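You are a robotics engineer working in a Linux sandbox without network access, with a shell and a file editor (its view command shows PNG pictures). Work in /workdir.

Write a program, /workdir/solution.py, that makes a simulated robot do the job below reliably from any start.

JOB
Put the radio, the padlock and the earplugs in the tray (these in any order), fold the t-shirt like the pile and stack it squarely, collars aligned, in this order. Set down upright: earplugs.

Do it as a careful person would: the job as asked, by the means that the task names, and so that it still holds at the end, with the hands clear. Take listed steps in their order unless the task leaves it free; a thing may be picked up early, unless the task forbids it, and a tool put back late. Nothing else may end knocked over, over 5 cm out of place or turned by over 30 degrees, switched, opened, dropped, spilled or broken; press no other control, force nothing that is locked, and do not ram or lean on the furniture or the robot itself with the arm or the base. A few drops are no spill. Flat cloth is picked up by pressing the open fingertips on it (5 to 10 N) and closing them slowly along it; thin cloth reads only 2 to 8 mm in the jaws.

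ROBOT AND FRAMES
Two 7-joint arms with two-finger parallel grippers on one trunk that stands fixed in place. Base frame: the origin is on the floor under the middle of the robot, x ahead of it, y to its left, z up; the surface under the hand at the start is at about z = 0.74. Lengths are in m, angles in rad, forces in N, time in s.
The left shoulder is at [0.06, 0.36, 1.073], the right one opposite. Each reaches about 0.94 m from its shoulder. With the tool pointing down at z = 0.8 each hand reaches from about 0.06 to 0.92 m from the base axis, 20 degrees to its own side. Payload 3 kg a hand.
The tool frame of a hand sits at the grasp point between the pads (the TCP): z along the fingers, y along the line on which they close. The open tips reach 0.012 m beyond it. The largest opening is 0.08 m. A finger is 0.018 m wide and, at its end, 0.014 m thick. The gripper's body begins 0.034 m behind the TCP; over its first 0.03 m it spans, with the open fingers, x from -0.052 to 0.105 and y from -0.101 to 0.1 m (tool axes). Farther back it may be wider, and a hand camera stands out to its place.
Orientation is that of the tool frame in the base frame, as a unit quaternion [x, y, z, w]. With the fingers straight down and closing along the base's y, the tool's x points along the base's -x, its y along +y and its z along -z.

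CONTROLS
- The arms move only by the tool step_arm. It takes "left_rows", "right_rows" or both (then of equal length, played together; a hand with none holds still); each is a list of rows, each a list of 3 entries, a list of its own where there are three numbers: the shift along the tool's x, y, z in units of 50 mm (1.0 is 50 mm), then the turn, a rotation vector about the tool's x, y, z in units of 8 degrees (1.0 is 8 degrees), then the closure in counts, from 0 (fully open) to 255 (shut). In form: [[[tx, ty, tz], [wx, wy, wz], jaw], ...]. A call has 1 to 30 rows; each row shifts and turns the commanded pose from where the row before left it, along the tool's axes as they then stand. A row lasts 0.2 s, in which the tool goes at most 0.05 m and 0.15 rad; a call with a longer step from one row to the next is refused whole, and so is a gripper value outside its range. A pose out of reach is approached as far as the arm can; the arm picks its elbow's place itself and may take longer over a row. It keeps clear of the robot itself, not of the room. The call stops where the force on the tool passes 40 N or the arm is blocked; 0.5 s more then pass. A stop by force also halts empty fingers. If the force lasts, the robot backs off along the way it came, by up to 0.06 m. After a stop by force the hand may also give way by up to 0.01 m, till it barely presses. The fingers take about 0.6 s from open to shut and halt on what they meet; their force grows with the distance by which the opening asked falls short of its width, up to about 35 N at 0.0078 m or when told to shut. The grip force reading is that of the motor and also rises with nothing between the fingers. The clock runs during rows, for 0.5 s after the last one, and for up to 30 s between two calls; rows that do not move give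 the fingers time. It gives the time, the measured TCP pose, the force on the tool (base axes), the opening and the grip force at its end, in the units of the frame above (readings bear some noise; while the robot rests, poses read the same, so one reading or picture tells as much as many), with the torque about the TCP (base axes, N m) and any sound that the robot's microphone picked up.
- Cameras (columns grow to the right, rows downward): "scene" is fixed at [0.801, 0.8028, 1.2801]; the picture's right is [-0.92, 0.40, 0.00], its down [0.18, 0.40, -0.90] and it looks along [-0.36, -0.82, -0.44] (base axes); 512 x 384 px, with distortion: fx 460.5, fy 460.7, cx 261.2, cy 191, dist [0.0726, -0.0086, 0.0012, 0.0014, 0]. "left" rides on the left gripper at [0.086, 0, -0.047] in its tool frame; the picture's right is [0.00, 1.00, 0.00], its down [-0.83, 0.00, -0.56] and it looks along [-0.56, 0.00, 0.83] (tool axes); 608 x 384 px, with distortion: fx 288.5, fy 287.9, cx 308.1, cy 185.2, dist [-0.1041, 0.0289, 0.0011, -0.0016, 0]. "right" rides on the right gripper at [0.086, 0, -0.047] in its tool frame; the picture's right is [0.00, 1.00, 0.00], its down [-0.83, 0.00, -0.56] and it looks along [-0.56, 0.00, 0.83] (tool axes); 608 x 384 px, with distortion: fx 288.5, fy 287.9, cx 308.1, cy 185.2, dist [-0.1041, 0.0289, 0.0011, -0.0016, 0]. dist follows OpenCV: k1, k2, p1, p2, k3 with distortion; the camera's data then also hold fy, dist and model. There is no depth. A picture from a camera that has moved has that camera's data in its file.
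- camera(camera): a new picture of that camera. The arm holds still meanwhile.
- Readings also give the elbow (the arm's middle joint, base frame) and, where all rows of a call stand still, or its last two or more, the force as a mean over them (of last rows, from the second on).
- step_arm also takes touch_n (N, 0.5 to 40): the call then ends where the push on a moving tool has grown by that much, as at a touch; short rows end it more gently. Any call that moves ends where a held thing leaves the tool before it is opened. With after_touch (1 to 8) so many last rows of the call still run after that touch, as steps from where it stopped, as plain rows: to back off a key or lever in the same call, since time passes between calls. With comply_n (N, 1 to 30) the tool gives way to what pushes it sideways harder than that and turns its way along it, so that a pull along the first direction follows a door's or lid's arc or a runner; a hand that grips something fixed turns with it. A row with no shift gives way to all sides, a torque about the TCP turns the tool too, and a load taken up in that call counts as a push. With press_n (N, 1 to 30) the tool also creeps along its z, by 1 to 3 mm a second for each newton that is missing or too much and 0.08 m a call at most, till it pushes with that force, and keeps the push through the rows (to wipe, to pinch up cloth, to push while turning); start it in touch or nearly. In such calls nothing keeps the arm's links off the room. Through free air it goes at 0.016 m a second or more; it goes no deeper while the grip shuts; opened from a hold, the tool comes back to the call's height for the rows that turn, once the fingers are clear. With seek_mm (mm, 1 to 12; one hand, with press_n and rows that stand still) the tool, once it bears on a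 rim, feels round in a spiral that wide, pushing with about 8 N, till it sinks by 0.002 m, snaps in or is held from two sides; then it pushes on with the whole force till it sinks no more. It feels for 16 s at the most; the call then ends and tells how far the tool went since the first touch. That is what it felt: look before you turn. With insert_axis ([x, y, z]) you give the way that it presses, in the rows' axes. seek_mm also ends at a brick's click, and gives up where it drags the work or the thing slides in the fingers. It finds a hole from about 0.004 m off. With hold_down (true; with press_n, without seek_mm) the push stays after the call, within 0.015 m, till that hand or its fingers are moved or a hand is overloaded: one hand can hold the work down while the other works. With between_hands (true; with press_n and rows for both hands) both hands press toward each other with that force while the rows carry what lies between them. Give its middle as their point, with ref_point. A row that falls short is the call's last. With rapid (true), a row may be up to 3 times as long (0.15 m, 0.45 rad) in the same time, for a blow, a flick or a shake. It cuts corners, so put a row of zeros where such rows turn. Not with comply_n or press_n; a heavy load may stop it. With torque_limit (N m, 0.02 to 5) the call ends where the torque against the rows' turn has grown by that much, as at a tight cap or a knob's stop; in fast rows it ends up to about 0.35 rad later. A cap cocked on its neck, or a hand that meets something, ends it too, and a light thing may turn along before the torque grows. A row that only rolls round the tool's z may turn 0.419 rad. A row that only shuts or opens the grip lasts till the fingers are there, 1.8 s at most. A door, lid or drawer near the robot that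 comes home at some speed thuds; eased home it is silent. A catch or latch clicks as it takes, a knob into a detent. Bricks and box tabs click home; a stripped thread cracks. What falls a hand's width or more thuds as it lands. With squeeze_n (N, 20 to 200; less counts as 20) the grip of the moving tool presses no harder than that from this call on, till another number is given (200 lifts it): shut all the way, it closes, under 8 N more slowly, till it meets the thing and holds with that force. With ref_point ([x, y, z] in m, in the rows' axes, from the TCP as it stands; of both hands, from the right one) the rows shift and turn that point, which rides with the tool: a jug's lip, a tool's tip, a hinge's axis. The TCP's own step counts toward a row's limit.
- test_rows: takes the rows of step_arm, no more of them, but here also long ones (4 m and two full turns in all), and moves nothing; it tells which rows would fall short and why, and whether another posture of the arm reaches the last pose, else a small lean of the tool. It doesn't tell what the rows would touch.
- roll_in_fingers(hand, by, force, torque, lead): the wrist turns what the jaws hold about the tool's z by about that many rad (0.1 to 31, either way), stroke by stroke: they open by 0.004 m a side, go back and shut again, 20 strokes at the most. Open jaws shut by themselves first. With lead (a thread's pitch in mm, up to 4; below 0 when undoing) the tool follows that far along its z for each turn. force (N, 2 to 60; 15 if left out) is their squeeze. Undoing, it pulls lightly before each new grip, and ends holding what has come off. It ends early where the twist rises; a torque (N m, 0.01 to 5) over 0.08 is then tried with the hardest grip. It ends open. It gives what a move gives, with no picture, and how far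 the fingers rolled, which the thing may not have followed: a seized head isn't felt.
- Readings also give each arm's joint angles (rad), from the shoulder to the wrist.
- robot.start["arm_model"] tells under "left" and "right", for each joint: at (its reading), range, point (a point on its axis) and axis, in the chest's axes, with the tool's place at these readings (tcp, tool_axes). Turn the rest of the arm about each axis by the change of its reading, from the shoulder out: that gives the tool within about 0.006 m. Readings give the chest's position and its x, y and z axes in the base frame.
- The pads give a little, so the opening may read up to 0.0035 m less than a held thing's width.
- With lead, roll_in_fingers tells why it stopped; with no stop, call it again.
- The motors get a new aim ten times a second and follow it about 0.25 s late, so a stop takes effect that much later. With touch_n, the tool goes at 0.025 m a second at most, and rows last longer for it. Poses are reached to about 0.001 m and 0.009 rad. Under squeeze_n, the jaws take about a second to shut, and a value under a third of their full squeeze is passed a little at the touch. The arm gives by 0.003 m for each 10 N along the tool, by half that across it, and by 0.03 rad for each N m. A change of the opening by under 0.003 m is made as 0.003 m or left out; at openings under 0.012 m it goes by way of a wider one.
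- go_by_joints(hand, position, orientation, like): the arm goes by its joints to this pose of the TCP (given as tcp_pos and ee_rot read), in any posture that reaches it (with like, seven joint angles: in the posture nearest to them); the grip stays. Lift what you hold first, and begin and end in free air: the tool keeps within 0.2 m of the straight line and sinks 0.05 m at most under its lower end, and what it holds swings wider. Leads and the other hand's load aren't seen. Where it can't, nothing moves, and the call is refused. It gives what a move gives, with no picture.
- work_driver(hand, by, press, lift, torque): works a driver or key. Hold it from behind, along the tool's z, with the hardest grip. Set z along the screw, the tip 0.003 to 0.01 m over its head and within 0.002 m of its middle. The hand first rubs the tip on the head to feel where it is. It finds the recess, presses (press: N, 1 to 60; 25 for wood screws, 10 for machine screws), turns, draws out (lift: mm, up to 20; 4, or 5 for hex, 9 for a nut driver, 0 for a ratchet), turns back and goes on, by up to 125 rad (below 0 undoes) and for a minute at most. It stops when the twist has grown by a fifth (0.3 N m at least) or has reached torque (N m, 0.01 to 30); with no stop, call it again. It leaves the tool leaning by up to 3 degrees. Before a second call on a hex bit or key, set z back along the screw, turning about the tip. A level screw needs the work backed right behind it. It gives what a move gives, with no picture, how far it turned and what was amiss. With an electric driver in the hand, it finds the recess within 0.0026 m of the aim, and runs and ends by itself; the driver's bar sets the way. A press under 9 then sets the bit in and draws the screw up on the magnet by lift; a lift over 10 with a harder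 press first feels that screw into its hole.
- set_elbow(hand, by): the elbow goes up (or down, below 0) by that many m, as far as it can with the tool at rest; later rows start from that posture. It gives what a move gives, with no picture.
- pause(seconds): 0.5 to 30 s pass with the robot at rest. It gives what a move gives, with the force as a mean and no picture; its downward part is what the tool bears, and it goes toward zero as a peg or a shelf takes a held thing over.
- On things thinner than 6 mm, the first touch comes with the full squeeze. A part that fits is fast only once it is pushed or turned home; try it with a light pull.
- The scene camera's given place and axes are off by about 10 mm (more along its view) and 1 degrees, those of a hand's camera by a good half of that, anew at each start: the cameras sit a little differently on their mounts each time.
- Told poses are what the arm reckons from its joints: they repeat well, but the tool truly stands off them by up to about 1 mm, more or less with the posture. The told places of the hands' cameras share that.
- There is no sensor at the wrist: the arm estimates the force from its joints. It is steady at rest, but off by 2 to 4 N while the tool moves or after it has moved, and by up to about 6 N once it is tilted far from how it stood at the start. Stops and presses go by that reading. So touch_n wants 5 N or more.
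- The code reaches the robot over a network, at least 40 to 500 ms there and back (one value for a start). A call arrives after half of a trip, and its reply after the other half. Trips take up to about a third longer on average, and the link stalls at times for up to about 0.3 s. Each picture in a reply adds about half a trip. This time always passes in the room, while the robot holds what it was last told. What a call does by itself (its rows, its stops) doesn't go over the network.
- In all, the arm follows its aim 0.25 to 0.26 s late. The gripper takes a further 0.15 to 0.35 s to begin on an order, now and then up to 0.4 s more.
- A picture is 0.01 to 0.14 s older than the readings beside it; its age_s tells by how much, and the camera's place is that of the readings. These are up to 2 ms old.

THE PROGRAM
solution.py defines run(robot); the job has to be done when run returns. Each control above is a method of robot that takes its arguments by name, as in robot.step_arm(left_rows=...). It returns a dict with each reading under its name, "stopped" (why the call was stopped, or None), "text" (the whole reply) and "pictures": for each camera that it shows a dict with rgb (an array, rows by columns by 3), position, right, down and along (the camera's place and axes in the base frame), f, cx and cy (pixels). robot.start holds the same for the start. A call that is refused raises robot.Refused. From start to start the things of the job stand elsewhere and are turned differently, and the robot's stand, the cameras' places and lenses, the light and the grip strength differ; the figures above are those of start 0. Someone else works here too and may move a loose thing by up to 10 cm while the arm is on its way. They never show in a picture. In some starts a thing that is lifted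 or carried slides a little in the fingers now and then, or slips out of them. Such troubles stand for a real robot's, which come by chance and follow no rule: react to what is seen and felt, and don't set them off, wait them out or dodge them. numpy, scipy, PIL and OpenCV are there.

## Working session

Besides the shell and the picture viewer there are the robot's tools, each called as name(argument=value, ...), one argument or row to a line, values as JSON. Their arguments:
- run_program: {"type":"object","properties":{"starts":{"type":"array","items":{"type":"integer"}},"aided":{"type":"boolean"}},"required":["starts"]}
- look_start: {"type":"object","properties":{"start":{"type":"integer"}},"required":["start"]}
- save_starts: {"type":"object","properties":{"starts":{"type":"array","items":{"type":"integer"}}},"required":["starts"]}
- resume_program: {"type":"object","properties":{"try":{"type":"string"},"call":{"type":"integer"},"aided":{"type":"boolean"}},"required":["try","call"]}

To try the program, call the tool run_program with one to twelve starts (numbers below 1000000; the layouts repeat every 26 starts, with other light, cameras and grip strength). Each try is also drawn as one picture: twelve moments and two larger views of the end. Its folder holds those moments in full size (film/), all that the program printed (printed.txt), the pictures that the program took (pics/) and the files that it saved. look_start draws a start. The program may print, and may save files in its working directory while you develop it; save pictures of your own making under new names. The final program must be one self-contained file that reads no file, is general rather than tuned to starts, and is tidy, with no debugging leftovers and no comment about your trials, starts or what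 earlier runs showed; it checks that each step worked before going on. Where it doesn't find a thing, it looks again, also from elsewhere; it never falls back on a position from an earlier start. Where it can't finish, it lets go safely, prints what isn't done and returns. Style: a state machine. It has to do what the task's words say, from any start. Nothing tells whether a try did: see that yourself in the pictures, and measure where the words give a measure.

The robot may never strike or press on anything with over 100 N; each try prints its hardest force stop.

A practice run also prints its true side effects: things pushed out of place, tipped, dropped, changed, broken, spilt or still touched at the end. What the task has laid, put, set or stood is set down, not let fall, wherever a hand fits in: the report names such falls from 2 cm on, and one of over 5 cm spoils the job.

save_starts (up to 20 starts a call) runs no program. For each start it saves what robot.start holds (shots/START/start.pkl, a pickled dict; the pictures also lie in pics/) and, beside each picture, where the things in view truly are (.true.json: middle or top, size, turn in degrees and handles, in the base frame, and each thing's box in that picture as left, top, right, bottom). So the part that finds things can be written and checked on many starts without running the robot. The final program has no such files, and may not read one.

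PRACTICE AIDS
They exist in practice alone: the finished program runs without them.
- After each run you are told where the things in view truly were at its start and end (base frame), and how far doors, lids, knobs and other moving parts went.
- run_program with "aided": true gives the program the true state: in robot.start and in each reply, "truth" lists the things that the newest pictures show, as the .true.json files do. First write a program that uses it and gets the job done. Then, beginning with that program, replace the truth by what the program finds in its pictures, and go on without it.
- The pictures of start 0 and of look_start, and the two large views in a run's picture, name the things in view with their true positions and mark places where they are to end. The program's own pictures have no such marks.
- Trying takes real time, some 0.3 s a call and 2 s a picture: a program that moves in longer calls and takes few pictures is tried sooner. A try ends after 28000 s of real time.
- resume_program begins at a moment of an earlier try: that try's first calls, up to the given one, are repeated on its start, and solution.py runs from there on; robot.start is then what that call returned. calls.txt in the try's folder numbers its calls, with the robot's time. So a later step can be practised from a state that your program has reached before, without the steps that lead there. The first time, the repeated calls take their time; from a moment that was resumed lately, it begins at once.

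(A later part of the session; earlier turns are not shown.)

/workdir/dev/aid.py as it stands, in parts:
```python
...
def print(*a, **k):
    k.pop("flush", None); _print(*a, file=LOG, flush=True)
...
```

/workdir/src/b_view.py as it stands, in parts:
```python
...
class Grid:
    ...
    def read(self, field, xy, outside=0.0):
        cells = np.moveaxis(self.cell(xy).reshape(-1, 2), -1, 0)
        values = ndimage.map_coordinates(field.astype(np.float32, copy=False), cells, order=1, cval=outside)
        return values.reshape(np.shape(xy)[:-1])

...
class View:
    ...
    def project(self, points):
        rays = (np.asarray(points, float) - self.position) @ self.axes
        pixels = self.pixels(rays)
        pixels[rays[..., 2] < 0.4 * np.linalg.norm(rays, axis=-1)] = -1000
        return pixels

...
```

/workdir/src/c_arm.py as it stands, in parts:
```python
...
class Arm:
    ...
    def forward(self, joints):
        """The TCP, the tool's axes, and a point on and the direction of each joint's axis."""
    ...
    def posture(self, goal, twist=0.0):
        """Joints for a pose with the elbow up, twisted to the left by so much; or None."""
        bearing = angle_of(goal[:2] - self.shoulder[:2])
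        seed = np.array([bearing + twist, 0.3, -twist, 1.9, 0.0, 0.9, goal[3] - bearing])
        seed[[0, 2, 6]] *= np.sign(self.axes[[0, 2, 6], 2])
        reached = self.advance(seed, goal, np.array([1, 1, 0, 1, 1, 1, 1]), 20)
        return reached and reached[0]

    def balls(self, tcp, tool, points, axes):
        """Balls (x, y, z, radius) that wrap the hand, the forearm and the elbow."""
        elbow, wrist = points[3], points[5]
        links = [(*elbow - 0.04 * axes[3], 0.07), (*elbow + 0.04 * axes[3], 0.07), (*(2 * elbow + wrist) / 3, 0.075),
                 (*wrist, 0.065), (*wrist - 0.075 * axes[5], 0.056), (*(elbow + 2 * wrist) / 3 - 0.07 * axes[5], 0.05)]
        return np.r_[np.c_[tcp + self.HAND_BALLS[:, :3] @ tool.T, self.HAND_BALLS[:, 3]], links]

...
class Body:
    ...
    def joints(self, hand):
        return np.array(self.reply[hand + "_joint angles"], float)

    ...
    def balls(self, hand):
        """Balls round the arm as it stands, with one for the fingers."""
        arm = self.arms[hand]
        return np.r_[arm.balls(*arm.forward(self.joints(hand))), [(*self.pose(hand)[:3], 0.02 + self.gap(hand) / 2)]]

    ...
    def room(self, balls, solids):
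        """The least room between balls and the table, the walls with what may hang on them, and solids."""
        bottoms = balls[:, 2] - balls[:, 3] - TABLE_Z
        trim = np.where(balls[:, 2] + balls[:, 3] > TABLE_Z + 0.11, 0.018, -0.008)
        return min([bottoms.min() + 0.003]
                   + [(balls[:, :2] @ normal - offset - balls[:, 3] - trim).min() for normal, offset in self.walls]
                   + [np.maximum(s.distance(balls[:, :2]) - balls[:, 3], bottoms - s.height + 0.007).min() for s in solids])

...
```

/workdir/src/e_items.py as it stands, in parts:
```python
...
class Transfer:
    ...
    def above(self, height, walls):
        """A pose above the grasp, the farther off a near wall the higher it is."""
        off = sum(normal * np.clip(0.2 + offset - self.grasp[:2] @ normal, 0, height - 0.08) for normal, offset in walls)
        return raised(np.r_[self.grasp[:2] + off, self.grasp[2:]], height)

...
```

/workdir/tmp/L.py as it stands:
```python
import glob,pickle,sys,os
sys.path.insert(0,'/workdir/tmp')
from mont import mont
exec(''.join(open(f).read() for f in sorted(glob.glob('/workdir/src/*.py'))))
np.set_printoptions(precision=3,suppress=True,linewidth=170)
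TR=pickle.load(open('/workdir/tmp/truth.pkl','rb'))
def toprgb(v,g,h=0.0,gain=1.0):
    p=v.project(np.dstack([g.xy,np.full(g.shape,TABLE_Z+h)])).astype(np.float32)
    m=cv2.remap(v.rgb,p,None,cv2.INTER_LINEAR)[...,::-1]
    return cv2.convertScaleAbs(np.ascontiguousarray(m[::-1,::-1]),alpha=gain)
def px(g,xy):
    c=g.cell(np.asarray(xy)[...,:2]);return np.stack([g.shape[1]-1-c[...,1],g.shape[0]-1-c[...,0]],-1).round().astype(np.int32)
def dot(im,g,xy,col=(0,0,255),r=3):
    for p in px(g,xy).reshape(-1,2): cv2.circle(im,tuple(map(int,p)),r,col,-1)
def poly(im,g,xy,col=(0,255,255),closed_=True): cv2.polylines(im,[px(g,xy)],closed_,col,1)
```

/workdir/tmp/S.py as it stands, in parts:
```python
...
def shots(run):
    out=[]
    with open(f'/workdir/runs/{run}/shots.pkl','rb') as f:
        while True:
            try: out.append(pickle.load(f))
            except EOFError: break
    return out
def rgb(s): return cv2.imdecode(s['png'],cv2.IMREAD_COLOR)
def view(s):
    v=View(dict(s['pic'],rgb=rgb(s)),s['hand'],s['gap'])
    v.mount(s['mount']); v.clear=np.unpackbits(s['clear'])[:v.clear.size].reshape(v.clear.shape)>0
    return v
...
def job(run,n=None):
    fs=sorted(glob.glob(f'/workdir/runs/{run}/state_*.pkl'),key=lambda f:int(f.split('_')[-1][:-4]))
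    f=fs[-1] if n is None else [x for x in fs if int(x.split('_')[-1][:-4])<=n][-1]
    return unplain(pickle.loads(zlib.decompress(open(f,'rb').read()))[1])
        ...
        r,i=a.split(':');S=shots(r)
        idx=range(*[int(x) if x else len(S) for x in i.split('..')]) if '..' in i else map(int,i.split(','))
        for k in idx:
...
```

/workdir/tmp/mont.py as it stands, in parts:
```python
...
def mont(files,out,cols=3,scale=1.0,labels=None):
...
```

run_program(
  starts=[1,2,3,9,12,22],
  aided=true,
)

```text
start 1: the program ran to its end; ended at 135 s after 81 calls; force stops 0; side effects: none; picture: runs/008_start1/film.png
truly, at the start (base frame, m): radio middle [0.486, -0.376, 0.755], turned -168.0 degrees; shirt tray top [0.69, -0.45, 0.744], turned -90.0 degrees; padlock middle [0.588, -0.174, 0.75], turned -59.0 degrees; earplugs middle [0.466, 0.152, 0.762], turned -84.0 degrees; blue t-shirt middle [0.709, -0.026, 0.77], its own corners (two of the hem, then the upper outer ends) [[0.642, 0.02, 0.742], [0.688, -0.049, 0.744], [0.668, -0.102, 0.741], [0.687, 0.077, 0.741]], the middle of its top edge [0.793, -0.083, 0.749], 17% lying open; tray middle [0.69, -0.45, 0.76], turned -90.0 degrees; folded blue t-shirt middle [0.652, 0.3, 0.771], turned -98.0 degrees; folded blue t-shirt middle [0.661, 0.295, 0.75], turned -101.0 degrees
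truly, at the end (base frame, m): radio middle [0.727, -0.459, 0.759], turned -180.0 degrees; shirt tray top [0.69, -0.45, 0.744], turned -90.0 degrees; padlock middle [0.645, -0.484, 0.754], turned -90.0 degrees; earplugs middle [0.646, -0.432, 0.766], turned 141.0 degrees; blue t-shirt middle [0.547, -0.188, 0.756], its own corners (two of the hem, then the upper outer ends) [[0.65, -0.128, 0.745], [0.631, -0.026, 0.742], [0.405, -0.039, 0.741], [0.655, -0.348, 0.757]], the middle of its top edge [0.479, -0.275, 0.742], 45% lying open; folded blue t-shirt middle [0.652, 0.3, 0.771], turned -98.0 degrees; tray middle [0.69, -0.45, 0.76], turned -90.0 degrees; folded blue t-shirt middle [0.661, 0.295, 0.75], turned -101.0 degrees
hem: the arm did not get there (stopped in row 7 (left hand): the arm was blocked (arm near the other arm); the commanded pose is now the measured one)
Not done: the t-shirt not folded and stacked

start 2: the program ran to its end; ended at 143 s after 82 calls; force stops 0; side effects: none; picture: runs/008_start2/film.png
truly, at the start (base frame, m): radio middle [0.503, -0.216, 0.755], turned -70.0 degrees; shirt tray top [0.69, -0.4, 0.744], turned -90.0 degrees; padlock middle [0.439, -0.355, 0.75], turned -92.0 degrees; earplugs middle [0.474, 0.27, 0.762], turned -19.0 degrees; blue t-shirt middle [0.631, 0.039, 0.77], its own corners (two of the hem, then the upper outer ends) [[0.553, 0.058, 0.742], [0.62, 0.01, 0.744], [0.62, -0.047, 0.741], [0.575, 0.127, 0.741]], the middle of its top edge [0.731, 0.015, 0.749], 18% lying open; tray middle [0.69, -0.4, 0.76], turned -90.0 degrees; folded blue t-shirt middle [0.688, 0.446, 0.771], turned -106.0 degrees; folded blue t-shirt middle [0.697, 0.445, 0.75], turned -108.0 degrees
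truly, at the end (base frame, m): radio middle [0.71, -0.427, 0.759], turned -90.0 degrees; shirt tray top [0.69, -0.4, 0.744], turned -90.0 degrees; padlock middle [0.734, -0.354, 0.754], turned -179.0 degrees; earplugs middle [0.653, -0.342, 0.766], turned -153.0 degrees; blue t-shirt middle [0.635, -0.057, 0.752], its own corners (two of the hem, then the upper outer ends) [[0.701, 0.042, 0.742], [0.725, 0.148, 0.742], [0.41, 0.057, 0.75], [0.73, -0.288, 0.742]], the middle of its top edge [0.536, -0.171, 0.745], 62% lying open; folded blue t-shirt middle [0.688, 0.446, 0.771], turned -106.0 degrees; folded blue t-shirt middle [0.697, 0.445, 0.75], turned -108.0 degrees
hem: the arm did not get there (out of reach)
Not done: the t-shirt not folded and stacked

start 3: the program ran to its end; ended at 176 s after 95 calls; force stops 0; side effects: none; picture: runs/008_start3/film.png
truly, at the start (base frame, m): radio middle [0.468, -0.342, 0.755], turned 10.0 degrees; shirt tray top [0.64, -0.4, 0.744], turned -90.0 degrees; padlock middle [0.548, -0.109, 0.75], turned 139.0 degrees; earplugs middle [0.391, 0.427, 0.762], turned 59.0 degrees; blue t-shirt middle [0.594, 0.023, 0.77], its own corners (two of the hem, then the upper outer ends) [[0.515, 0.009, 0.742], [0.596, -0.008, 0.744], [0.62, -0.06, 0.741], [0.506, 0.08, 0.741]], the middle of its top edge [0.694, 0.043, 0.749], 17% lying open; folded blue t-shirt middle [0.623, 0.425, 0.771], turned -78.0 degrees; folded blue t-shirt middle [0.633, 0.437, 0.75], turned -80.0 degrees; tray middle [0.64, -0.4, 0.76], turned -90.0 degrees
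truly, at the end (base frame, m): radio middle [0.676, -0.408, 0.759], turned 0.0 degrees; shirt tray top [0.641, -0.4, 0.744], turned -90.0 degrees; padlock middle [0.594, -0.432, 0.754], turned -89.0 degrees; earplugs middle [0.595, -0.381, 0.766], turned -77.0 degrees; blue t-shirt middle [0.583, -0.046, 0.75], its own corners (two of the hem, then the upper outer ends) [[0.618, 0.065, 0.742], [0.634, 0.162, 0.742], [0.364, 0.051, 0.747], [0.686, -0.263, 0.741]], the middle of its top edge [0.483, -0.196, 0.742], 67% lying open; folded blue t-shirt middle [0.623, 0.425, 0.771], turned -78.0 degrees; folded blue t-shirt middle [0.633, 0.437, 0.75], turned -80.0 degrees
truly, parts that move: brown mailer right inner wall turns from 90 (shut) to 0 (open) degrees: -0 at the start, -0 to -0 on the way, -0 at the end; brown mailer right wall top turns from 90 (shut) to 0 (open) degrees: -0 at the start, -0 to -0 on the way, -0 at the end; brown mailer right outer wall turns from 90 (shut) to 0 (open) degrees: -0 at the start, -0 to -0 on the way, -0 at the end; brown mailer right front ear turns from 90 (shut) to 0 (open) degrees: -0 at the start, -0 to -0 on the way, -0 at the end
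hem: the arm did not get there (out of reach)
Not done: the t-shirt not folded and stacked

start 9: the program ran to its end; ended at 149 s after 80 calls; force stops 0; side effects: none; picture: runs/008_start9/film.png
truly, at the start (base frame, m): radio middle [0.457, -0.486, 0.755], turned -180.0 degrees; shirt tray top [0.69, -0.65, 0.744], turned -90.0 degrees; padlock middle [0.575, -0.361, 0.75], turned 135.0 degrees; earplugs middle [0.562, -0.021, 0.762], turned 49.0 degrees; blue t-shirt middle [0.667, -0.166, 0.77], its own corners (two of the hem, then the upper outer ends) [[0.601, -0.119, 0.742], [0.646, -0.188, 0.744], [0.625, -0.241, 0.741], [0.647, -0.063, 0.741]], the middle of its top edge [0.75, -0.224, 0.749], 18% lying open; folded blue t-shirt middle [0.685, 0.224, 0.771], turned -92.0 degrees; folded blue t-shirt middle [0.694, 0.225, 0.75], turned -95.0 degrees
truly, at the end (base frame, m): radio middle [0.729, -0.655, 0.759], turned 180.0 degrees; shirt tray top [0.69, -0.65, 0.744], turned -90.0 degrees; padlock middle [0.643, -0.691, 0.754], turned 179.0 degrees; earplugs middle [0.643, -0.588, 0.766], turned 49.0 degrees; blue t-shirt middle [0.543, -0.519, 0.764], its own corners (two of the hem, then the upper outer ends) [[0.517, -0.595, 0.742], [0.481, -0.451, 0.749], [0.474, -0.455, 0.741], [0.676, -0.554, 0.755]], the middle of its top edge [0.504, -0.598, 0.753], 22% lying open; tray middle [0.69, -0.65, 0.76], turned -90.0 degrees
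truly, parts that move: brown mailer right inner wall turns from 90 (shut) to 0 (open) degrees: -0 at the start, -0 to -0 on the way, -0 at the end; brown mailer right front ear turns from 90 (shut) to 0 (open) degrees: -0 at the start, -0 to -0 on the way, -0 at the end; brown mailer right wall top turns from 90 (shut) to 0 (open) degrees: -0 at the start, -0 to -0 on the way, -0 at the end
hem: the arm did not get there (out of reach)
Not done: the t-shirt not folded and stacked

start 12: the program ran to its end; ended at 43 s after 26 calls; force stops 0; side effects: none; picture: runs/008_start12/film.png
truly, at the start (base frame, m): radio middle [0.348, -0.288, 0.755], turned 147.0 degrees; shirt tray top [0.54, -0.4, 0.744], turned -90.0 degrees; padlock middle [0.351, -0.09, 0.75], turned 116.0 degrees; earplugs middle [0.404, 0.324, 0.762], turned -136.0 degrees; blue t-shirt middle [0.484, 0.048, 0.77], its own corners (two of the hem, then the upper outer ends) [[0.407, 0.071, 0.742], [0.472, 0.02, 0.744], [0.47, -0.037, 0.741], [0.432, 0.139, 0.741]], the middle of its top edge [0.583, 0.02, 0.749], 18% lying open; tray middle [0.54, -0.4, 0.76], turned -90.0 degrees; folded blue t-shirt middle [0.601, 0.466, 0.771], turned -88.0 degrees; folded blue t-shirt middle [0.61, 0.471, 0.75], turned -90.0 degrees
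truly, at the end (base frame, m): radio middle [0.348, -0.288, 0.755], turned 147.0 degrees; shirt tray top [0.54, -0.4, 0.744], turned -90.0 degrees; padlock middle [0.351, -0.09, 0.75], turned 116.0 degrees; earplugs middle [0.404, 0.324, 0.762], turned -136.0 degrees; blue t-shirt middle [0.484, 0.048, 0.77], its own corners (two of the hem, then the upper outer ends) [[0.407, 0.071, 0.742], [0.472, 0.02, 0.744], [0.47, -0.037, 0.741], [0.432, 0.139, 0.741]], the middle of its top edge [0.583, 0.02, 0.749], 18% lying open; folded blue t-shirt middle [0.601, 0.466, 0.771], turned -88.0 degrees
pick_item: no free way to the radio
pick_item: no free way to the radio
pick_item: no free way to the radio
pick_item: no free way to the radio
pick_item: no free way to the radio
pick_item: no free way to the radio
pick_item: no free way to the radio
pick_item: no free way to the radio
pick_item: no free way to the radio
pick_item: no free way to the radio
pick_item: no free way to the radio
pick_item: no free way to the radio
pick_item: no free way to the radio
Not done: the radio not in the tray, the padlock not in the tray, the earplugs not in the tray, the t-shirt not folded and stacked

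start 22: the program ran to its end; ended at 39 s after 28 calls; force stops 0; side effects: none; picture: runs/008_start22/film.png
truly, at the start (base frame, m): radio middle [0.422, -0.382, 0.755], turned -107.0 degrees; shirt tray top [0.64, -0.35, 0.744], turned -90.0 degrees; padlock middle [0.47, -0.137, 0.75], turned 53.0 degrees; earplugs middle [0.512, 0.279, 0.762], turned -117.0 degrees; blue t-shirt middle [0.688, 0.041, 0.77], its own corners (two of the hem, then the upper outer ends) [[0.607, 0.046, 0.742], [0.682, 0.011, 0.744], [0.692, -0.045, 0.741], [0.616, 0.118, 0.741]], the middle of its top edge [0.79, 0.036, 0.749], 18% lying open; tray middle [0.64, -0.35, 0.76], turned -90.0 degrees
truly, at the end (base frame, m): radio middle [0.422, -0.382, 0.755], turned -107.0 degrees; shirt tray top [0.64, -0.35, 0.744], turned -90.0 degrees; padlock middle [0.47, -0.137, 0.75], turned 53.0 degrees; earplugs middle [0.512, 0.279, 0.762], turned -117.0 degrees; blue t-shirt middle [0.688, 0.041, 0.77], its own corners (two of the hem, then the upper outer ends) [[0.607, 0.046, 0.742], [0.682, 0.011, 0.744], [0.692, -0.045, 0.741], [0.616, 0.118, 0.741]], the middle of its top edge [0.79, 0.036, 0.749], 18% lying open; tray middle [0.64, -0.35, 0.76], turned -90.0 degrees
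pick_item: no free way to the radio
pick_item: no free way to the radio
pick_item: no free way to the radio
pick_item: no free way to the radio
pick_item: no free way to the radio
pick_item: no free way to the radio
pick_item: no free way to the radio
pick_item: no free way to the radio
pick_item: no free way to the radio
pick_item: no free way to the radio
pick_item: no free way to the radio
pick_item: no free way to the radio
pick_item: no free way to the radio
Not done: the radio not in the tray, the padlock not in the tray, the earplugs not in the tray, the t-shirt not folded and stacked
```

```bash
cd /workdir; export PYTHONPATH=$PYTHONPATH:tmp; for s in 2 3 9; do echo == $s; sed -n '/read_shirt/,$p' runs/008_start$s/log.txt | cut -c1-210; done; sed -n 15,30p runs/008_start12/log.txt; python3 - <<'EOF'
import re
s=open('/workdir/tmp/S.py').read()
s=s.replace("idx=range(","if i[0].isalpha(): i=','.join(str(k) for k,x in enumerate(S) if x['state'] in i.split(',') or x['state']+'/'+x['hand'][0] in i.split(',')) or '9999'\n        idx=range(")
open('/workdir/tmp/S.py','w').write(s)
EOF
python3 tmp/S.py tmp/a.png 4 0.7 008_start2:second,hem/l 008_start3:second,hem/l 008_start1:second,hem/l 008_start9:second,hem/l
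```

```text
== 2
STATE read_shirt after #55 cpu 11.2
y0 0.010519093292781445 edge 0.388
  #56 [96.8|144] step n=2  r:[ 0.653 -0.342  0.91 ] g56.3 F[ 1. -1. -2.] 
  #57 [99.5|147] go_b n= {'hand': 'right'} l:[0.42 0.44 1.16] g80.1 F[-1.  0.  2.] r:[0.622 0.033 1.039] g56.3 F[-1. -3. -1.] 
  #58 look right shot 18
   SHIRT heap [[0.165, 0.047, 0.002], [0.232, -0.001, 0.004], [0.232, -0.058, 0.001], [0.187, 0.116, 0.001], [0.343, 0.004, 0.009]] open 0.18 top 0.828
  #59 [101.2|150] go_b n= {'hand': 'right'} l:[0.42 0.44 1.16] g80.1 F[-2.  0.  1.] r:[0.547 0.123 0.91 ] g56.3 F[ 2. -2. -2.] 
  #60 look right shot 19
  #61 [103.1|156] step n=5  r:[0.547 0.123 0.762] g35.2 F[ 0. -2. -1.] 
  #62 [104.4|169] step n=3 {'press_n': 6} r:[0.548 0.124 0.757] g35.0 F[-1. -3.  6.] 
  #63 [106.7|194] step n=6 {'press_n': 6} r:[0.548 0.124 0.757] g2.9 F[ 0. -0.  6.] 
  #64 [110.0|236] step n=13 {'rapid': True} r:[ 0.529 -0.232  0.815] g2.7 F[-1. -1. -1.] 
STATE second after #64 cpu 11.4
  #65 [113.2|261] go_b n= {'hand': 'left'} l:[0.629 0.039 1.01 ] g80.1 F[-2.  1.  1.] r:[ 0.529 -0.232  0.815] g2.7 F[ 0. -1. -2.] 
  #66 look left shot 20
   SHIRT towed [[0.175, -0.194, 0.002], [0.166, -0.104, 0.003], [0.2, -0.053, 0.001], [0.122, -0.246, 0.001], [0.07, -0.035, 0.012]] open 0.18 top 0.827
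  #67 [115.4|280] step n=3 {'rapid': True} l:[ 0.586 -0.048  0.86 ] g29.8 F[0. 0. 0.] 
  #68 look left shot 21
  #69 [117.0|294] step n=3  l:[ 0.587 -0.049  0.762] g29.8 F[-1.  2.  2.] 
  #70 [118.2|306] step n=3 {'press_n': 6} l:[ 0.587 -0.049  0.759] g29.8 F[-2.  2.  4.] 
  #71 [120.3|324] step n=6 {'press_n': 6} l:[ 0.587 -0.049  0.758] g0.9 F[-1. -1.  6.] 
  #72 [124.3|359] step n=13 {'rapid': True} l:[0.437 0.218 1.169] g0.7 F[-1. -2.  1.] r:[ 0.439 -0.2    1.169] g2.7 F[-0. -2. -2.] 
  #73 [126.8|372] step n=7 {'touch_n': 5} l:[0.438 0.252 1.169] g0.7 F[-1. -3.  2.] r:[ 0.438 -0.234  1.17 ] g2.7 F[-0.  2. -2.] stopped in row 3 (right hand): the force on the tool changed by as muc
   SHIRT taut [[0.07, 0.061, 0.309], [0.088, 0.157, 0.309], [0.018, 0.045, 0.068], [0.075, -0.283, 0.342], [0.06, -0.204, 0.157]] open 0.21 top 1.17
  #75 [130.3|401] step n=13  l:[0.757 0.245 0.791] g0.7 F[-0. -2.  3.] r:[ 0.759 -0.224  0.791] g2.7 F[-0.  1. -1.] 
  #76 [132.7|415] step n=2  l:[0.757 0.246 0.79 ] g29.8 F[-2.  0.  1.] r:[ 0.758 -0.224  0.79 ] g29.8 F[-0. -2. -2.] 
STATE hem after #76 cpu 11.7
  #77 [133.9|417] step n=3  l:[0.757 0.246 0.899] g29.8 F[-0.  2.  1.] r:[ 0.758 -0.224  0.9  ] g29.8 F[ 0. -2. -1.] 
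  #78 [136.6|420] step n=6 {'rapid': True} l:[0.588 0.18  1.161] g80.1 F[-1.  0.  1.] r:[ 0.588 -0.159  1.159] g79.7 F[-0. -4. -1.] 
  #79 look left shot 23
  #80 look right shot 24
   SHIRT laid [[0.313, 0.031, 0.002], [0.337, 0.137, 0.002], [0.022, 0.046, 0.01], [0.342, -0.299, 0.002], [0.148, -0.182, 0.005]] open 0.62 top 0.783
  #81 [141.5|429] step n=7 {'rapid': True} l:[0.741 0.131 0.863] g28.4 F[-0. 11.  7.] r:[0.71  0.033 0.882] g28.4 F[  0. -12.  -7.] 
TROUBLE hem the arm did not get there (out of reach) line 1396
  #82 [142.6|430] step n=2  l:[0.741 0.132 0.882] g28.4 F[ 4. 14. -7.] 
== 3
STATE read_shirt after #69 cpu 11.8
y0 0.0026730172837209076 edge 0.33799999999999997
  #70 [128.5|193] step n=2  r:[ 0.595 -0.382  0.909] g55.9 F[ 2. -1. -1.] 
  #71 [131.4|197] go_b n= {'hand': 'right'} l:[0.42 0.4  1.08] g55.9 F[ 0. -1.  3.] r:[0.585 0.013 1.04 ] g55.9 F[ 1.  0. -1.] 
  #72 look right shot 20
   SHIRT heap [[0.177, 0.006, 0.002], [0.258, -0.011, 0.004], [0.282, -0.063, 0.001], [0.168, 0.077, 0.001], [0.356, 0.04, 0.009]] open 0.17 top 0.828
  #73 [133.8|200] go_b n= {'hand': 'right'} l:[0.42 0.4  1.08] g55.9 F[ 0. -0.  3.] r:[0.482 0.065 0.91 ] g55.9 F[1. 1. 0.] 
  #74 look right shot 21
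  #75 [135.9|208] step n=4  r:[0.482 0.065 0.762] g34.8 F[2. 1. 0.] 
  #76 [137.2|219] step n=3 {'press_n': 6} r:[0.482 0.065 0.757] g34.8 F[1. 1. 4.] 
  #77 [141.3|258] step n=6 {'press_n': 6} r:[0.483 0.065 0.757] g2.2 F[0. 2. 6.] 
  #78 [144.6|289] step n=12 {'rapid': True} r:[ 0.493 -0.248  0.819] g2.2 F[-0.  1. -1.] 
STATE second after #78 cpu 12.0
  #79 [147.1|307] go_b n= {'hand': 'left'} l:[0.593 0.021 1.01 ] g55.9 F[-1.  0. -1.] r:[ 0.492 -0.248  0.819] g2.2 F[0. 1. 0.] 
  #80 look left shot 22
   SHIRT towed [[0.189, -0.201, 0.002], [0.183, -0.11, 0.003], [0.218, -0.06, 0.001], [0.132, -0.249, 0.001], [0.089, -0.039, 0.012]] open 0.19 top 0.827
  #81 [148.9|321] step n=3 {'rapid': True} l:[ 0.554 -0.062  0.86 ] g30.0 F[ 0. -1.  2.] 
  #82 look left shot 23
  #83 [150.7|338] step n=3  l:[ 0.554 -0.063  0.762] g30.0 F[ 1. -1.  1.] 
  #84 [152.1|350] step n=3 {'press_n': 6} l:[ 0.555 -0.063  0.76 ] g30.0 F[-0. -0.  5.] 
  #85 [154.2|367] step n=6 {'press_n': 6} l:[ 0.554 -0.063  0.759] g1.9 F[-0. -1.  6.] 
  #86 [158.3|401] step n=13 {'rapid': True} l:[0.387 0.211 1.168] g1.5 F[ 0. -2. -1.] r:[ 0.388 -0.208  1.17 ] g2.2 F[1. 2. 0.] 
  #87 [160.6|415] step n=7 {'touch_n': 5} l:[0.388 0.241 1.17 ] g1.5 F[-3. -4.  2.] r:[ 0.388 -0.235  1.17 ] g2.2 F[1. 3. 0.] stopped in row 3 (left hand): the force on the tool changed by as much
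   SHIRT taut [[0.075, 0.059, 0.305], [0.08, 0.176, 0.306], [0.018, 0.052, 0.066], [0.087, -0.254, 0.33], [0.06, -0.199, 0.158]] open 0.18 top 1.169
  #89 [164.3|439] step n=13  l:[0.708 0.23  0.79 ] g1.5 F[-2. -1.  2.] r:[ 0.708 -0.23   0.791] g2.2 F[ 0.  2. -0.] 
  #90 [165.8|448] step n=2  l:[0.707 0.23  0.789] g29.6 F[-1. -0.  2.] r:[ 0.709 -0.23   0.79 ] g30.3 F[ 0.  1. -1.] 
STATE hem after #90 cpu 12.2
  #91 [168.0|450] step n=3  l:[0.707 0.23  0.899] g29.6 F[-2. -2. -0.] r:[ 0.709 -0.229  0.9  ] g30.3 F[1. 1. 1.] 
  #92 [170.7|453] step n=6 {'rapid': True} l:[0.538 0.172 1.16 ] g79.9 F[-0. -3.  2.] r:[ 0.538 -0.167  1.16 ] g79.9 F[ 2. -1. -2.] 
  #93 look left shot 25
  #94 look right shot 26
   SHIRT laid [[0.28, 0.062, 0.002], [0.296, 0.159, 0.002], [0.026, 0.048, 0.007], [0.348, -0.266, 0.001], [0.145, -0.199, 0.002]] open 0.67 top 0.777
  #95 [175.7|461] step n=7 {'rapid': True} l:[0.633 0.146 0.904] g28.1 F[-0.  1.  1.] r:[0.616 0.024 0.929] g27.8 F[-0.  0. -0.] 
TROUBLE hem the arm did not get there (out of reach) line 1396
== 9
STATE read_shirt after #55 cpu 11.6
y0 -0.2156490046096383 edge 0.388
  #56 [98.4|150] step n=2  r:[ 0.643 -0.587  0.91 ] g56.1 F[-0. -1. -1.] 
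  #57 [101.2|153] go_b n= {'hand': 'right'} l:[0.42 0.44 1.16] g80.0 F[0. 0. 1.] r:[ 0.664 -0.143  1.04 ] g56.1 F[ 0.  0. -1.] 
  #58 look right shot 18
   SHIRT heap [[0.213, 0.097, 0.002], [0.258, 0.028, 0.004], [0.237, -0.025, 0.001], [0.259, 0.153, 0.001], [0.362, -0.008, 0.009]] open 0.18 top 0.828
  #59 [106.7|160] go_b n= {'hand': 'right'} l:[0.42 0.44 1.16] g80.0 F[ 1. -1.  0.] r:[ 0.619 -0.056  0.91 ] g56.1 F[-0. -0.  1.] 
  #60 look right shot 19
  #61 [108.6|171] step n=5  r:[ 0.618 -0.056  0.762] g35.1 F[-1. -0.  0.] 
  #62 [109.8|182] step n=3 {'press_n': 6} r:[ 0.618 -0.056  0.758] g35.1 F[ 0. -1.  3.] 
  #63 [112.4|208] step n=6 {'press_n': 6} r:[ 0.619 -0.055  0.757] g2.5 F[0. 1. 6.] 
  #64 [116.0|249] step n=15 {'rapid': True} r:[ 0.564 -0.436  0.82 ] g2.5 F[0. 2. 1.] 
STATE second after #64 cpu 11.8
  #65 look left shot 20
   SHIRT towed [[0.202, -0.172, 0.002], [0.203, -0.082, 0.003], [0.239, -0.034, 0.001], [0.152, -0.223, 0.001], [0.11, -0.008, 0.012]] open 0.19 top 0.828
  #66 [120.1|285] step n=12 {'rapid': True} l:[ 0.626 -0.256  0.859] g29.8 F[-1.  0. -0.] 
  #67 look left shot 21
  #68 [121.5|300] step n=3  l:[ 0.626 -0.256  0.771] g29.4 F[ 2. -0.  8.] 
  #69 [122.7|310] step n=3 {'press_n': 6} l:[ 0.626 -0.256  0.771] g29.2 F[ 3. -1.  9.] 
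  #70 [124.9|329] step n=6 {'press_n': 6} l:[ 0.625 -0.255  0.764] g0.0 F[-3.  0.  4.] 
  #71 [128.9|366] step n=13 {'rapid': True} l:[ 0.438 -0.005  1.168] g0.0 F[1. 1. 0.] r:[ 0.439 -0.426  1.17 ] g2.5 F[ 0. -0. -0.] 
  #72 [135.1|404] step n=6 {'touch_n': 5} l:[0.438 0.113 1.17 ] g0.0 F[-1. -1.  2.] r:[ 0.437 -0.546  1.17 ] g2.5 F[ 1. -1. -1.] 
   SHIRT taut [[0.046, -0.386, 0.13], [0.095, -0.242, 0.012], [0.085, -0.238, 0.001], [0.087, -0.374, 0.347], [-0.004, -0.347, 0.149]] open 0.11 top 1.168
  #74 [138.5|433] step n=13  l:[0.757 0.109 0.79 ] g0.0 F[-2. -0.  3.] r:[ 0.757 -0.536  0.79 ] g2.5 F[-0.  0.  1.] 
  #75 [139.9|443] step n=2  l:[0.758 0.109 0.79 ] g30.0 F[-1. -2.  1.] r:[ 0.756 -0.536  0.789] g30.4 F[-0.  0.  0.] 
STATE hem after #75 cpu 12.1
  #76 [141.3|452] step n=3  l:[0.758 0.109 0.901] g30.0 F[-0. -1.  2.] r:[ 0.756 -0.536  0.901] g30.4 F[0. 1. 0.] 
  #77 [143.2|454] step n=6 {'rapid': True} l:[ 0.587 -0.044  1.159] g80.0 F[-2. -0.  2.] r:[ 0.588 -0.384  1.159] g79.8 F[ 0. -0. -0.] 
  #78 look left shot 23
  #79 look right shot 24
   SHIRT laid [[0.129, -0.379, 0.002], [0.093, -0.235, 0.009], [0.086, -0.239, 0.001], [0.288, -0.338, 0.015], [0.116, -0.382, 0.013]] open 0.22 top 0.806
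  #80 [148.5|462] step n=14 {'rapid': True} l:[ 0.516 -0.385  0.915] g28.3 F[-1.  0. -2.] r:[ 0.539 -0.541  0.909] g27.5 F[0. 1. 0.] 
TROUBLE hem the arm did not get there (out of reach) line 1396
  #12 look right shot 7
  #13 [24.6|27] go_b n= {'hand': 'right'} l:[0.42 0.44 1.16] g79.9 F[ 0.  0. -2.] r:[ 0.5  -0.2   1.16] g79.9 F[ 0. -0.  1.] 
  #14 look right shot 8
STATE choose_item after #14 cpu 10.7
STATE pick_item after #14 cpu 10.9
TROUBLE pick_item no free way to the radio line 1162
STATE check_item after #14 cpu 10.9
  #15 look right shot 9
STATE choose_item after #15 cpu 11.0
STATE pick_item after #15 cpu 11.1
TROUBLE pick_item no free way to the radio line 1162
STATE check_item after #15 cpu 11.1
  #16 look right shot 10
STATE choose_item after #16 cpu 11.2
STATE pick_item after #16 cpu 11.3
TROUBLE pick_item no free way to the radio line 1162
```

View /workdir/tmp/a.png

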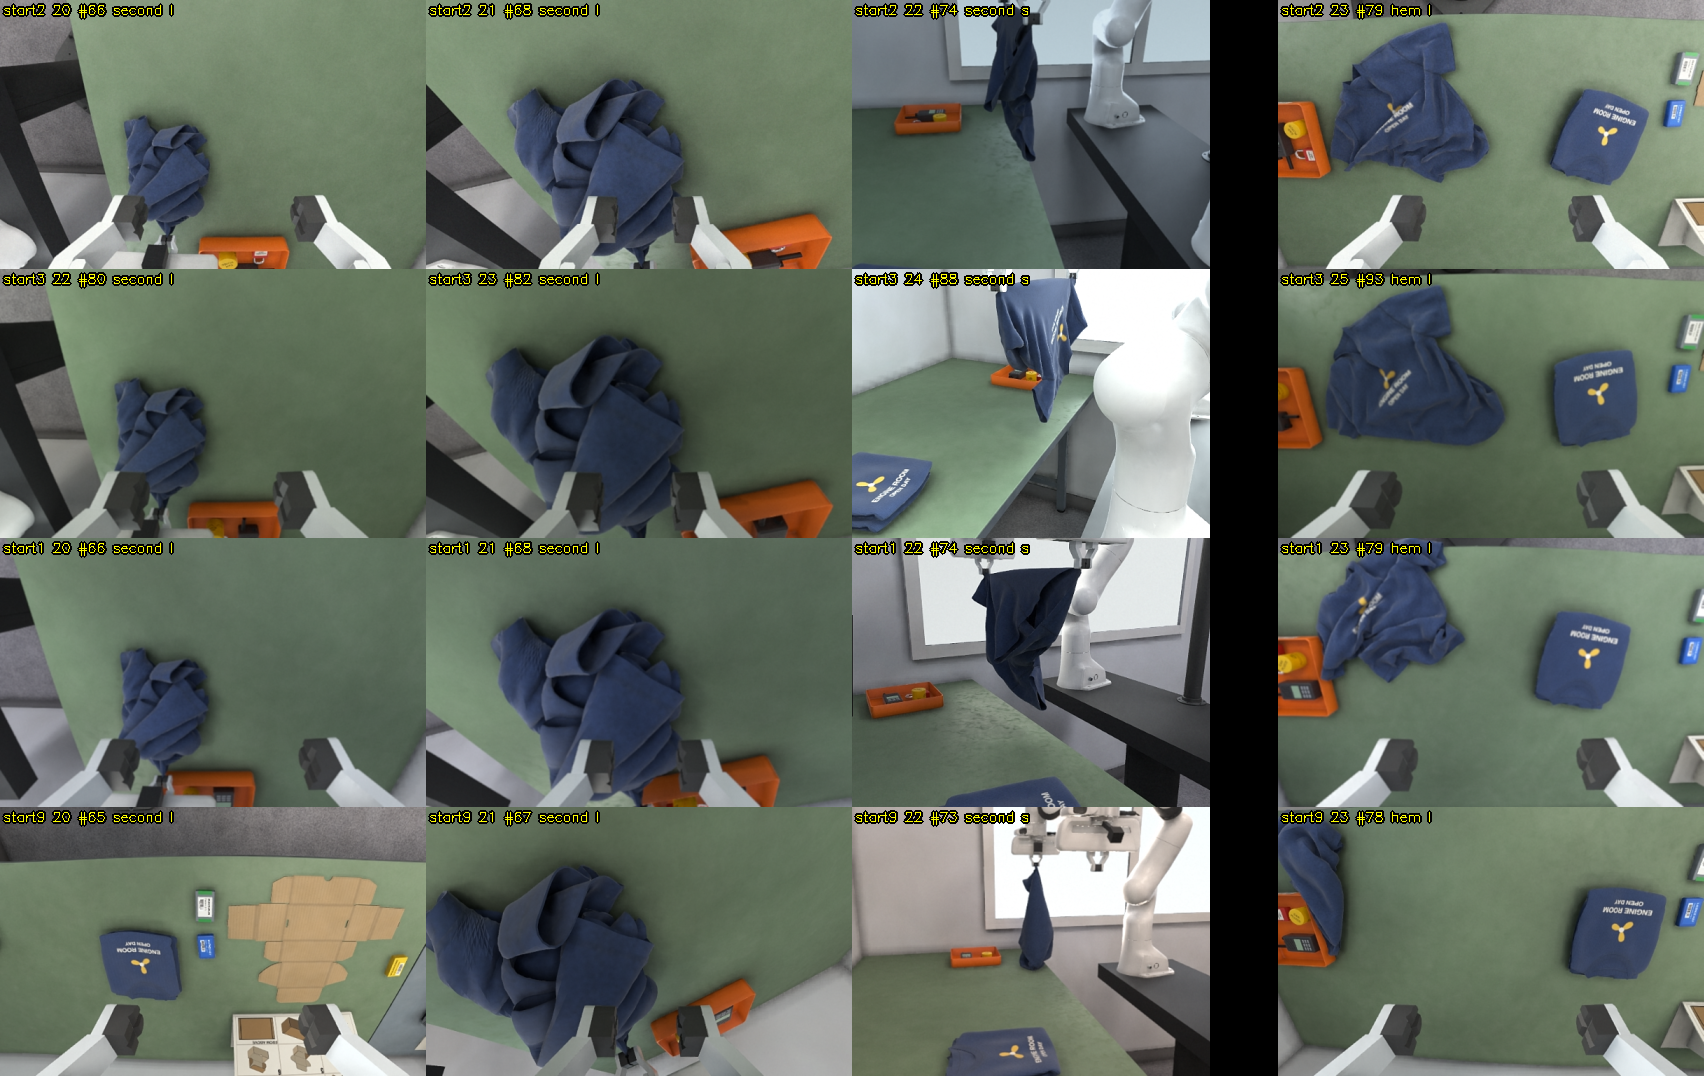

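```bash
cd /workdir && export PYTHONPATH=$PYTHONPATH:tmp; cat >> tmp/S.py <<'EOF'
def marked(x,scale=1.0,gain=1.6):
    im=cv2.convertScaleAbs(rgb(x)[...,::-1].copy(),alpha=gain);im=cv2.resize(im,None,fx=scale,fy=scale,interpolation=cv2.INTER_CUBIC)
    if x['hand']!='scene':
        t=x['truth']['blue t-shirt'];v=view(x)
        for p,n in zip(v.project(np.array(t['own_corners']+[t['neck']]))*scale,('H1','H2','B','A','N')):
            cv2.circle(im,tuple(map(int,p)),3,(0,0,255),-1);cv2.putText(im,n,(int(p[0])+4,int(p[1])),0,0.5,(0,255,255),1)
    return im
EOF
cat > tmp/t.py <<'EOF'
from S import *
ims=[marked(shots(r)[i],2.2,2.0)[:760,100:1000] for r,i in (('008_start9',21),('008_start3',23),('008_start3',20),('008_start3',25))]
mont(ims,'tmp/a.png',2)
EOF
python3 tmp/t.py
```

```text
(no output)
```

View /workdir/tmp/a.png

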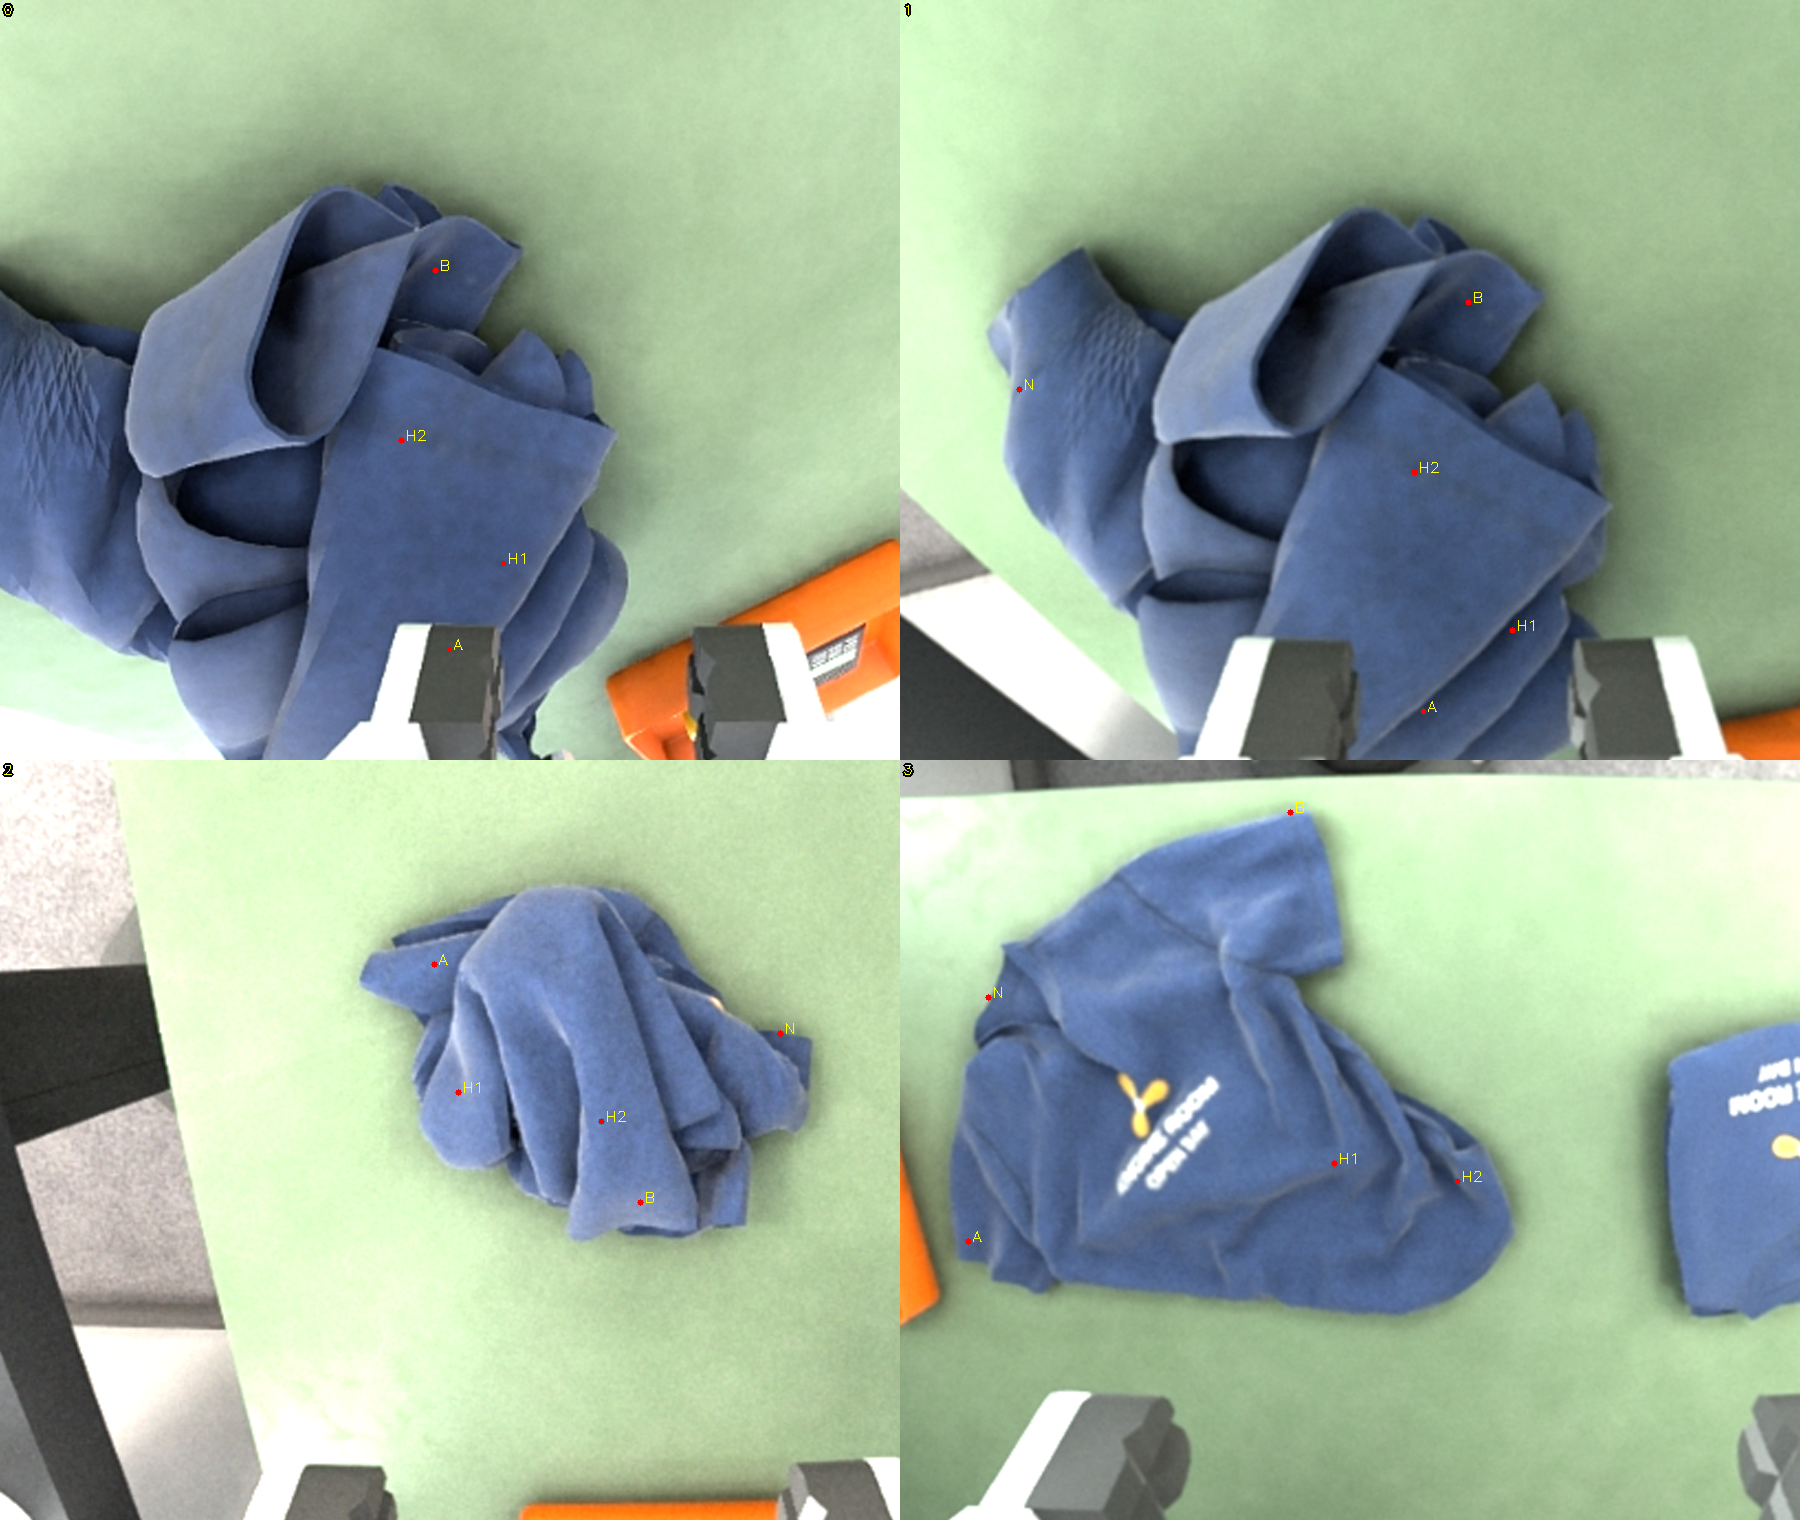

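```bash
cd /workdir && export PYTHONPATH=$PYTHONPATH:tmp; cat > tmp/t.py <<'EOF'
from S import *
for run in ('008_start12','008_start22'):
    J=job(run,14);b=J.body;w=J.way;arm=b.arms['right']
    goal=w.above(w.ENTRY,b.walls);q=arm.posture(goal,w.twist);sol=[J.tray,J.pile,J.heap]
    print(run,goal,w.twist,q,b.joints('right'),b.walls)
    for qq in np.linspace(b.joints('right'),q,8):
        B=arm.balls(*arm.forward(qq));n,o=b.walls[0]
        d=B[:,:2]@n-o-B[:,3];print(round(b.room(B,sol),4),d.argmin(),d.min())
    print(arm.limits)
EOF
python3 tmp/t.py
```

```text
008_start12 [ 0.36  -0.272  0.92   0.995  0.     0.   ] 0.6 [ 0.767 -0.519 -0.6    2.963 -0.465  0.673 -0.39 ] [ 0.29  -0.239  0.007  2.091  0.127  1.372  0.965] [(array([-0.004,  1.   ]), np.float64(-0.5898305822567149)), (array([-1.   , -0.004]), np.float64(-1.039695399302503))]
0.1055 12 0.12345992108612863
0.0943 12 0.1123164039994991
0.0817 12 0.0997294869565537
0.0678 12 0.08584750253163759
0.0528 12 0.07084644297987125
0.0369 12 0.05492756569611812
0.0203 12 0.03831413970464326
0.0032 12 0.021247398629264613
[[-2.862  2.862]
 [-1.728  1.728]
 [-2.862  2.862]
 [ 0.105  3.037]
 [-2.862  2.862]
 [-0.576  3.124]
 [-3.648  2.077]]
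008_start22 [ 0.403 -0.337  0.92  -0.28   0.     0.   ] 0.6 [ 0.584 -0.404 -0.6    2.88  -0.381  0.638  0.615] [ 0.286 -0.241  0.01   2.093  0.129  1.374  0.967] [(array([0., 1.]), np.float64(-0.537)), (array([-1.,  0.]), np.float64(-1.137))]
0.053 12 0.07098324994772759
0.0434 12 0.06139026853854529
0.0333 12 0.051307505642140205
0.0228 12 0.04078022710061091
0.0119 12 0.0298587921796869
0.0006 12 0.018598306737276804
-0.0109 12 0.007058150239020677
-0.0227 12 -0.004698617275584072
[[-2.862  2.862]
 [-1.728  1.728]
 [-2.862  2.862]
 [ 0.105  3.037]
 [-2.862  2.862]
 [-0.576  3.124]
 [-3.648  2.077]]
```

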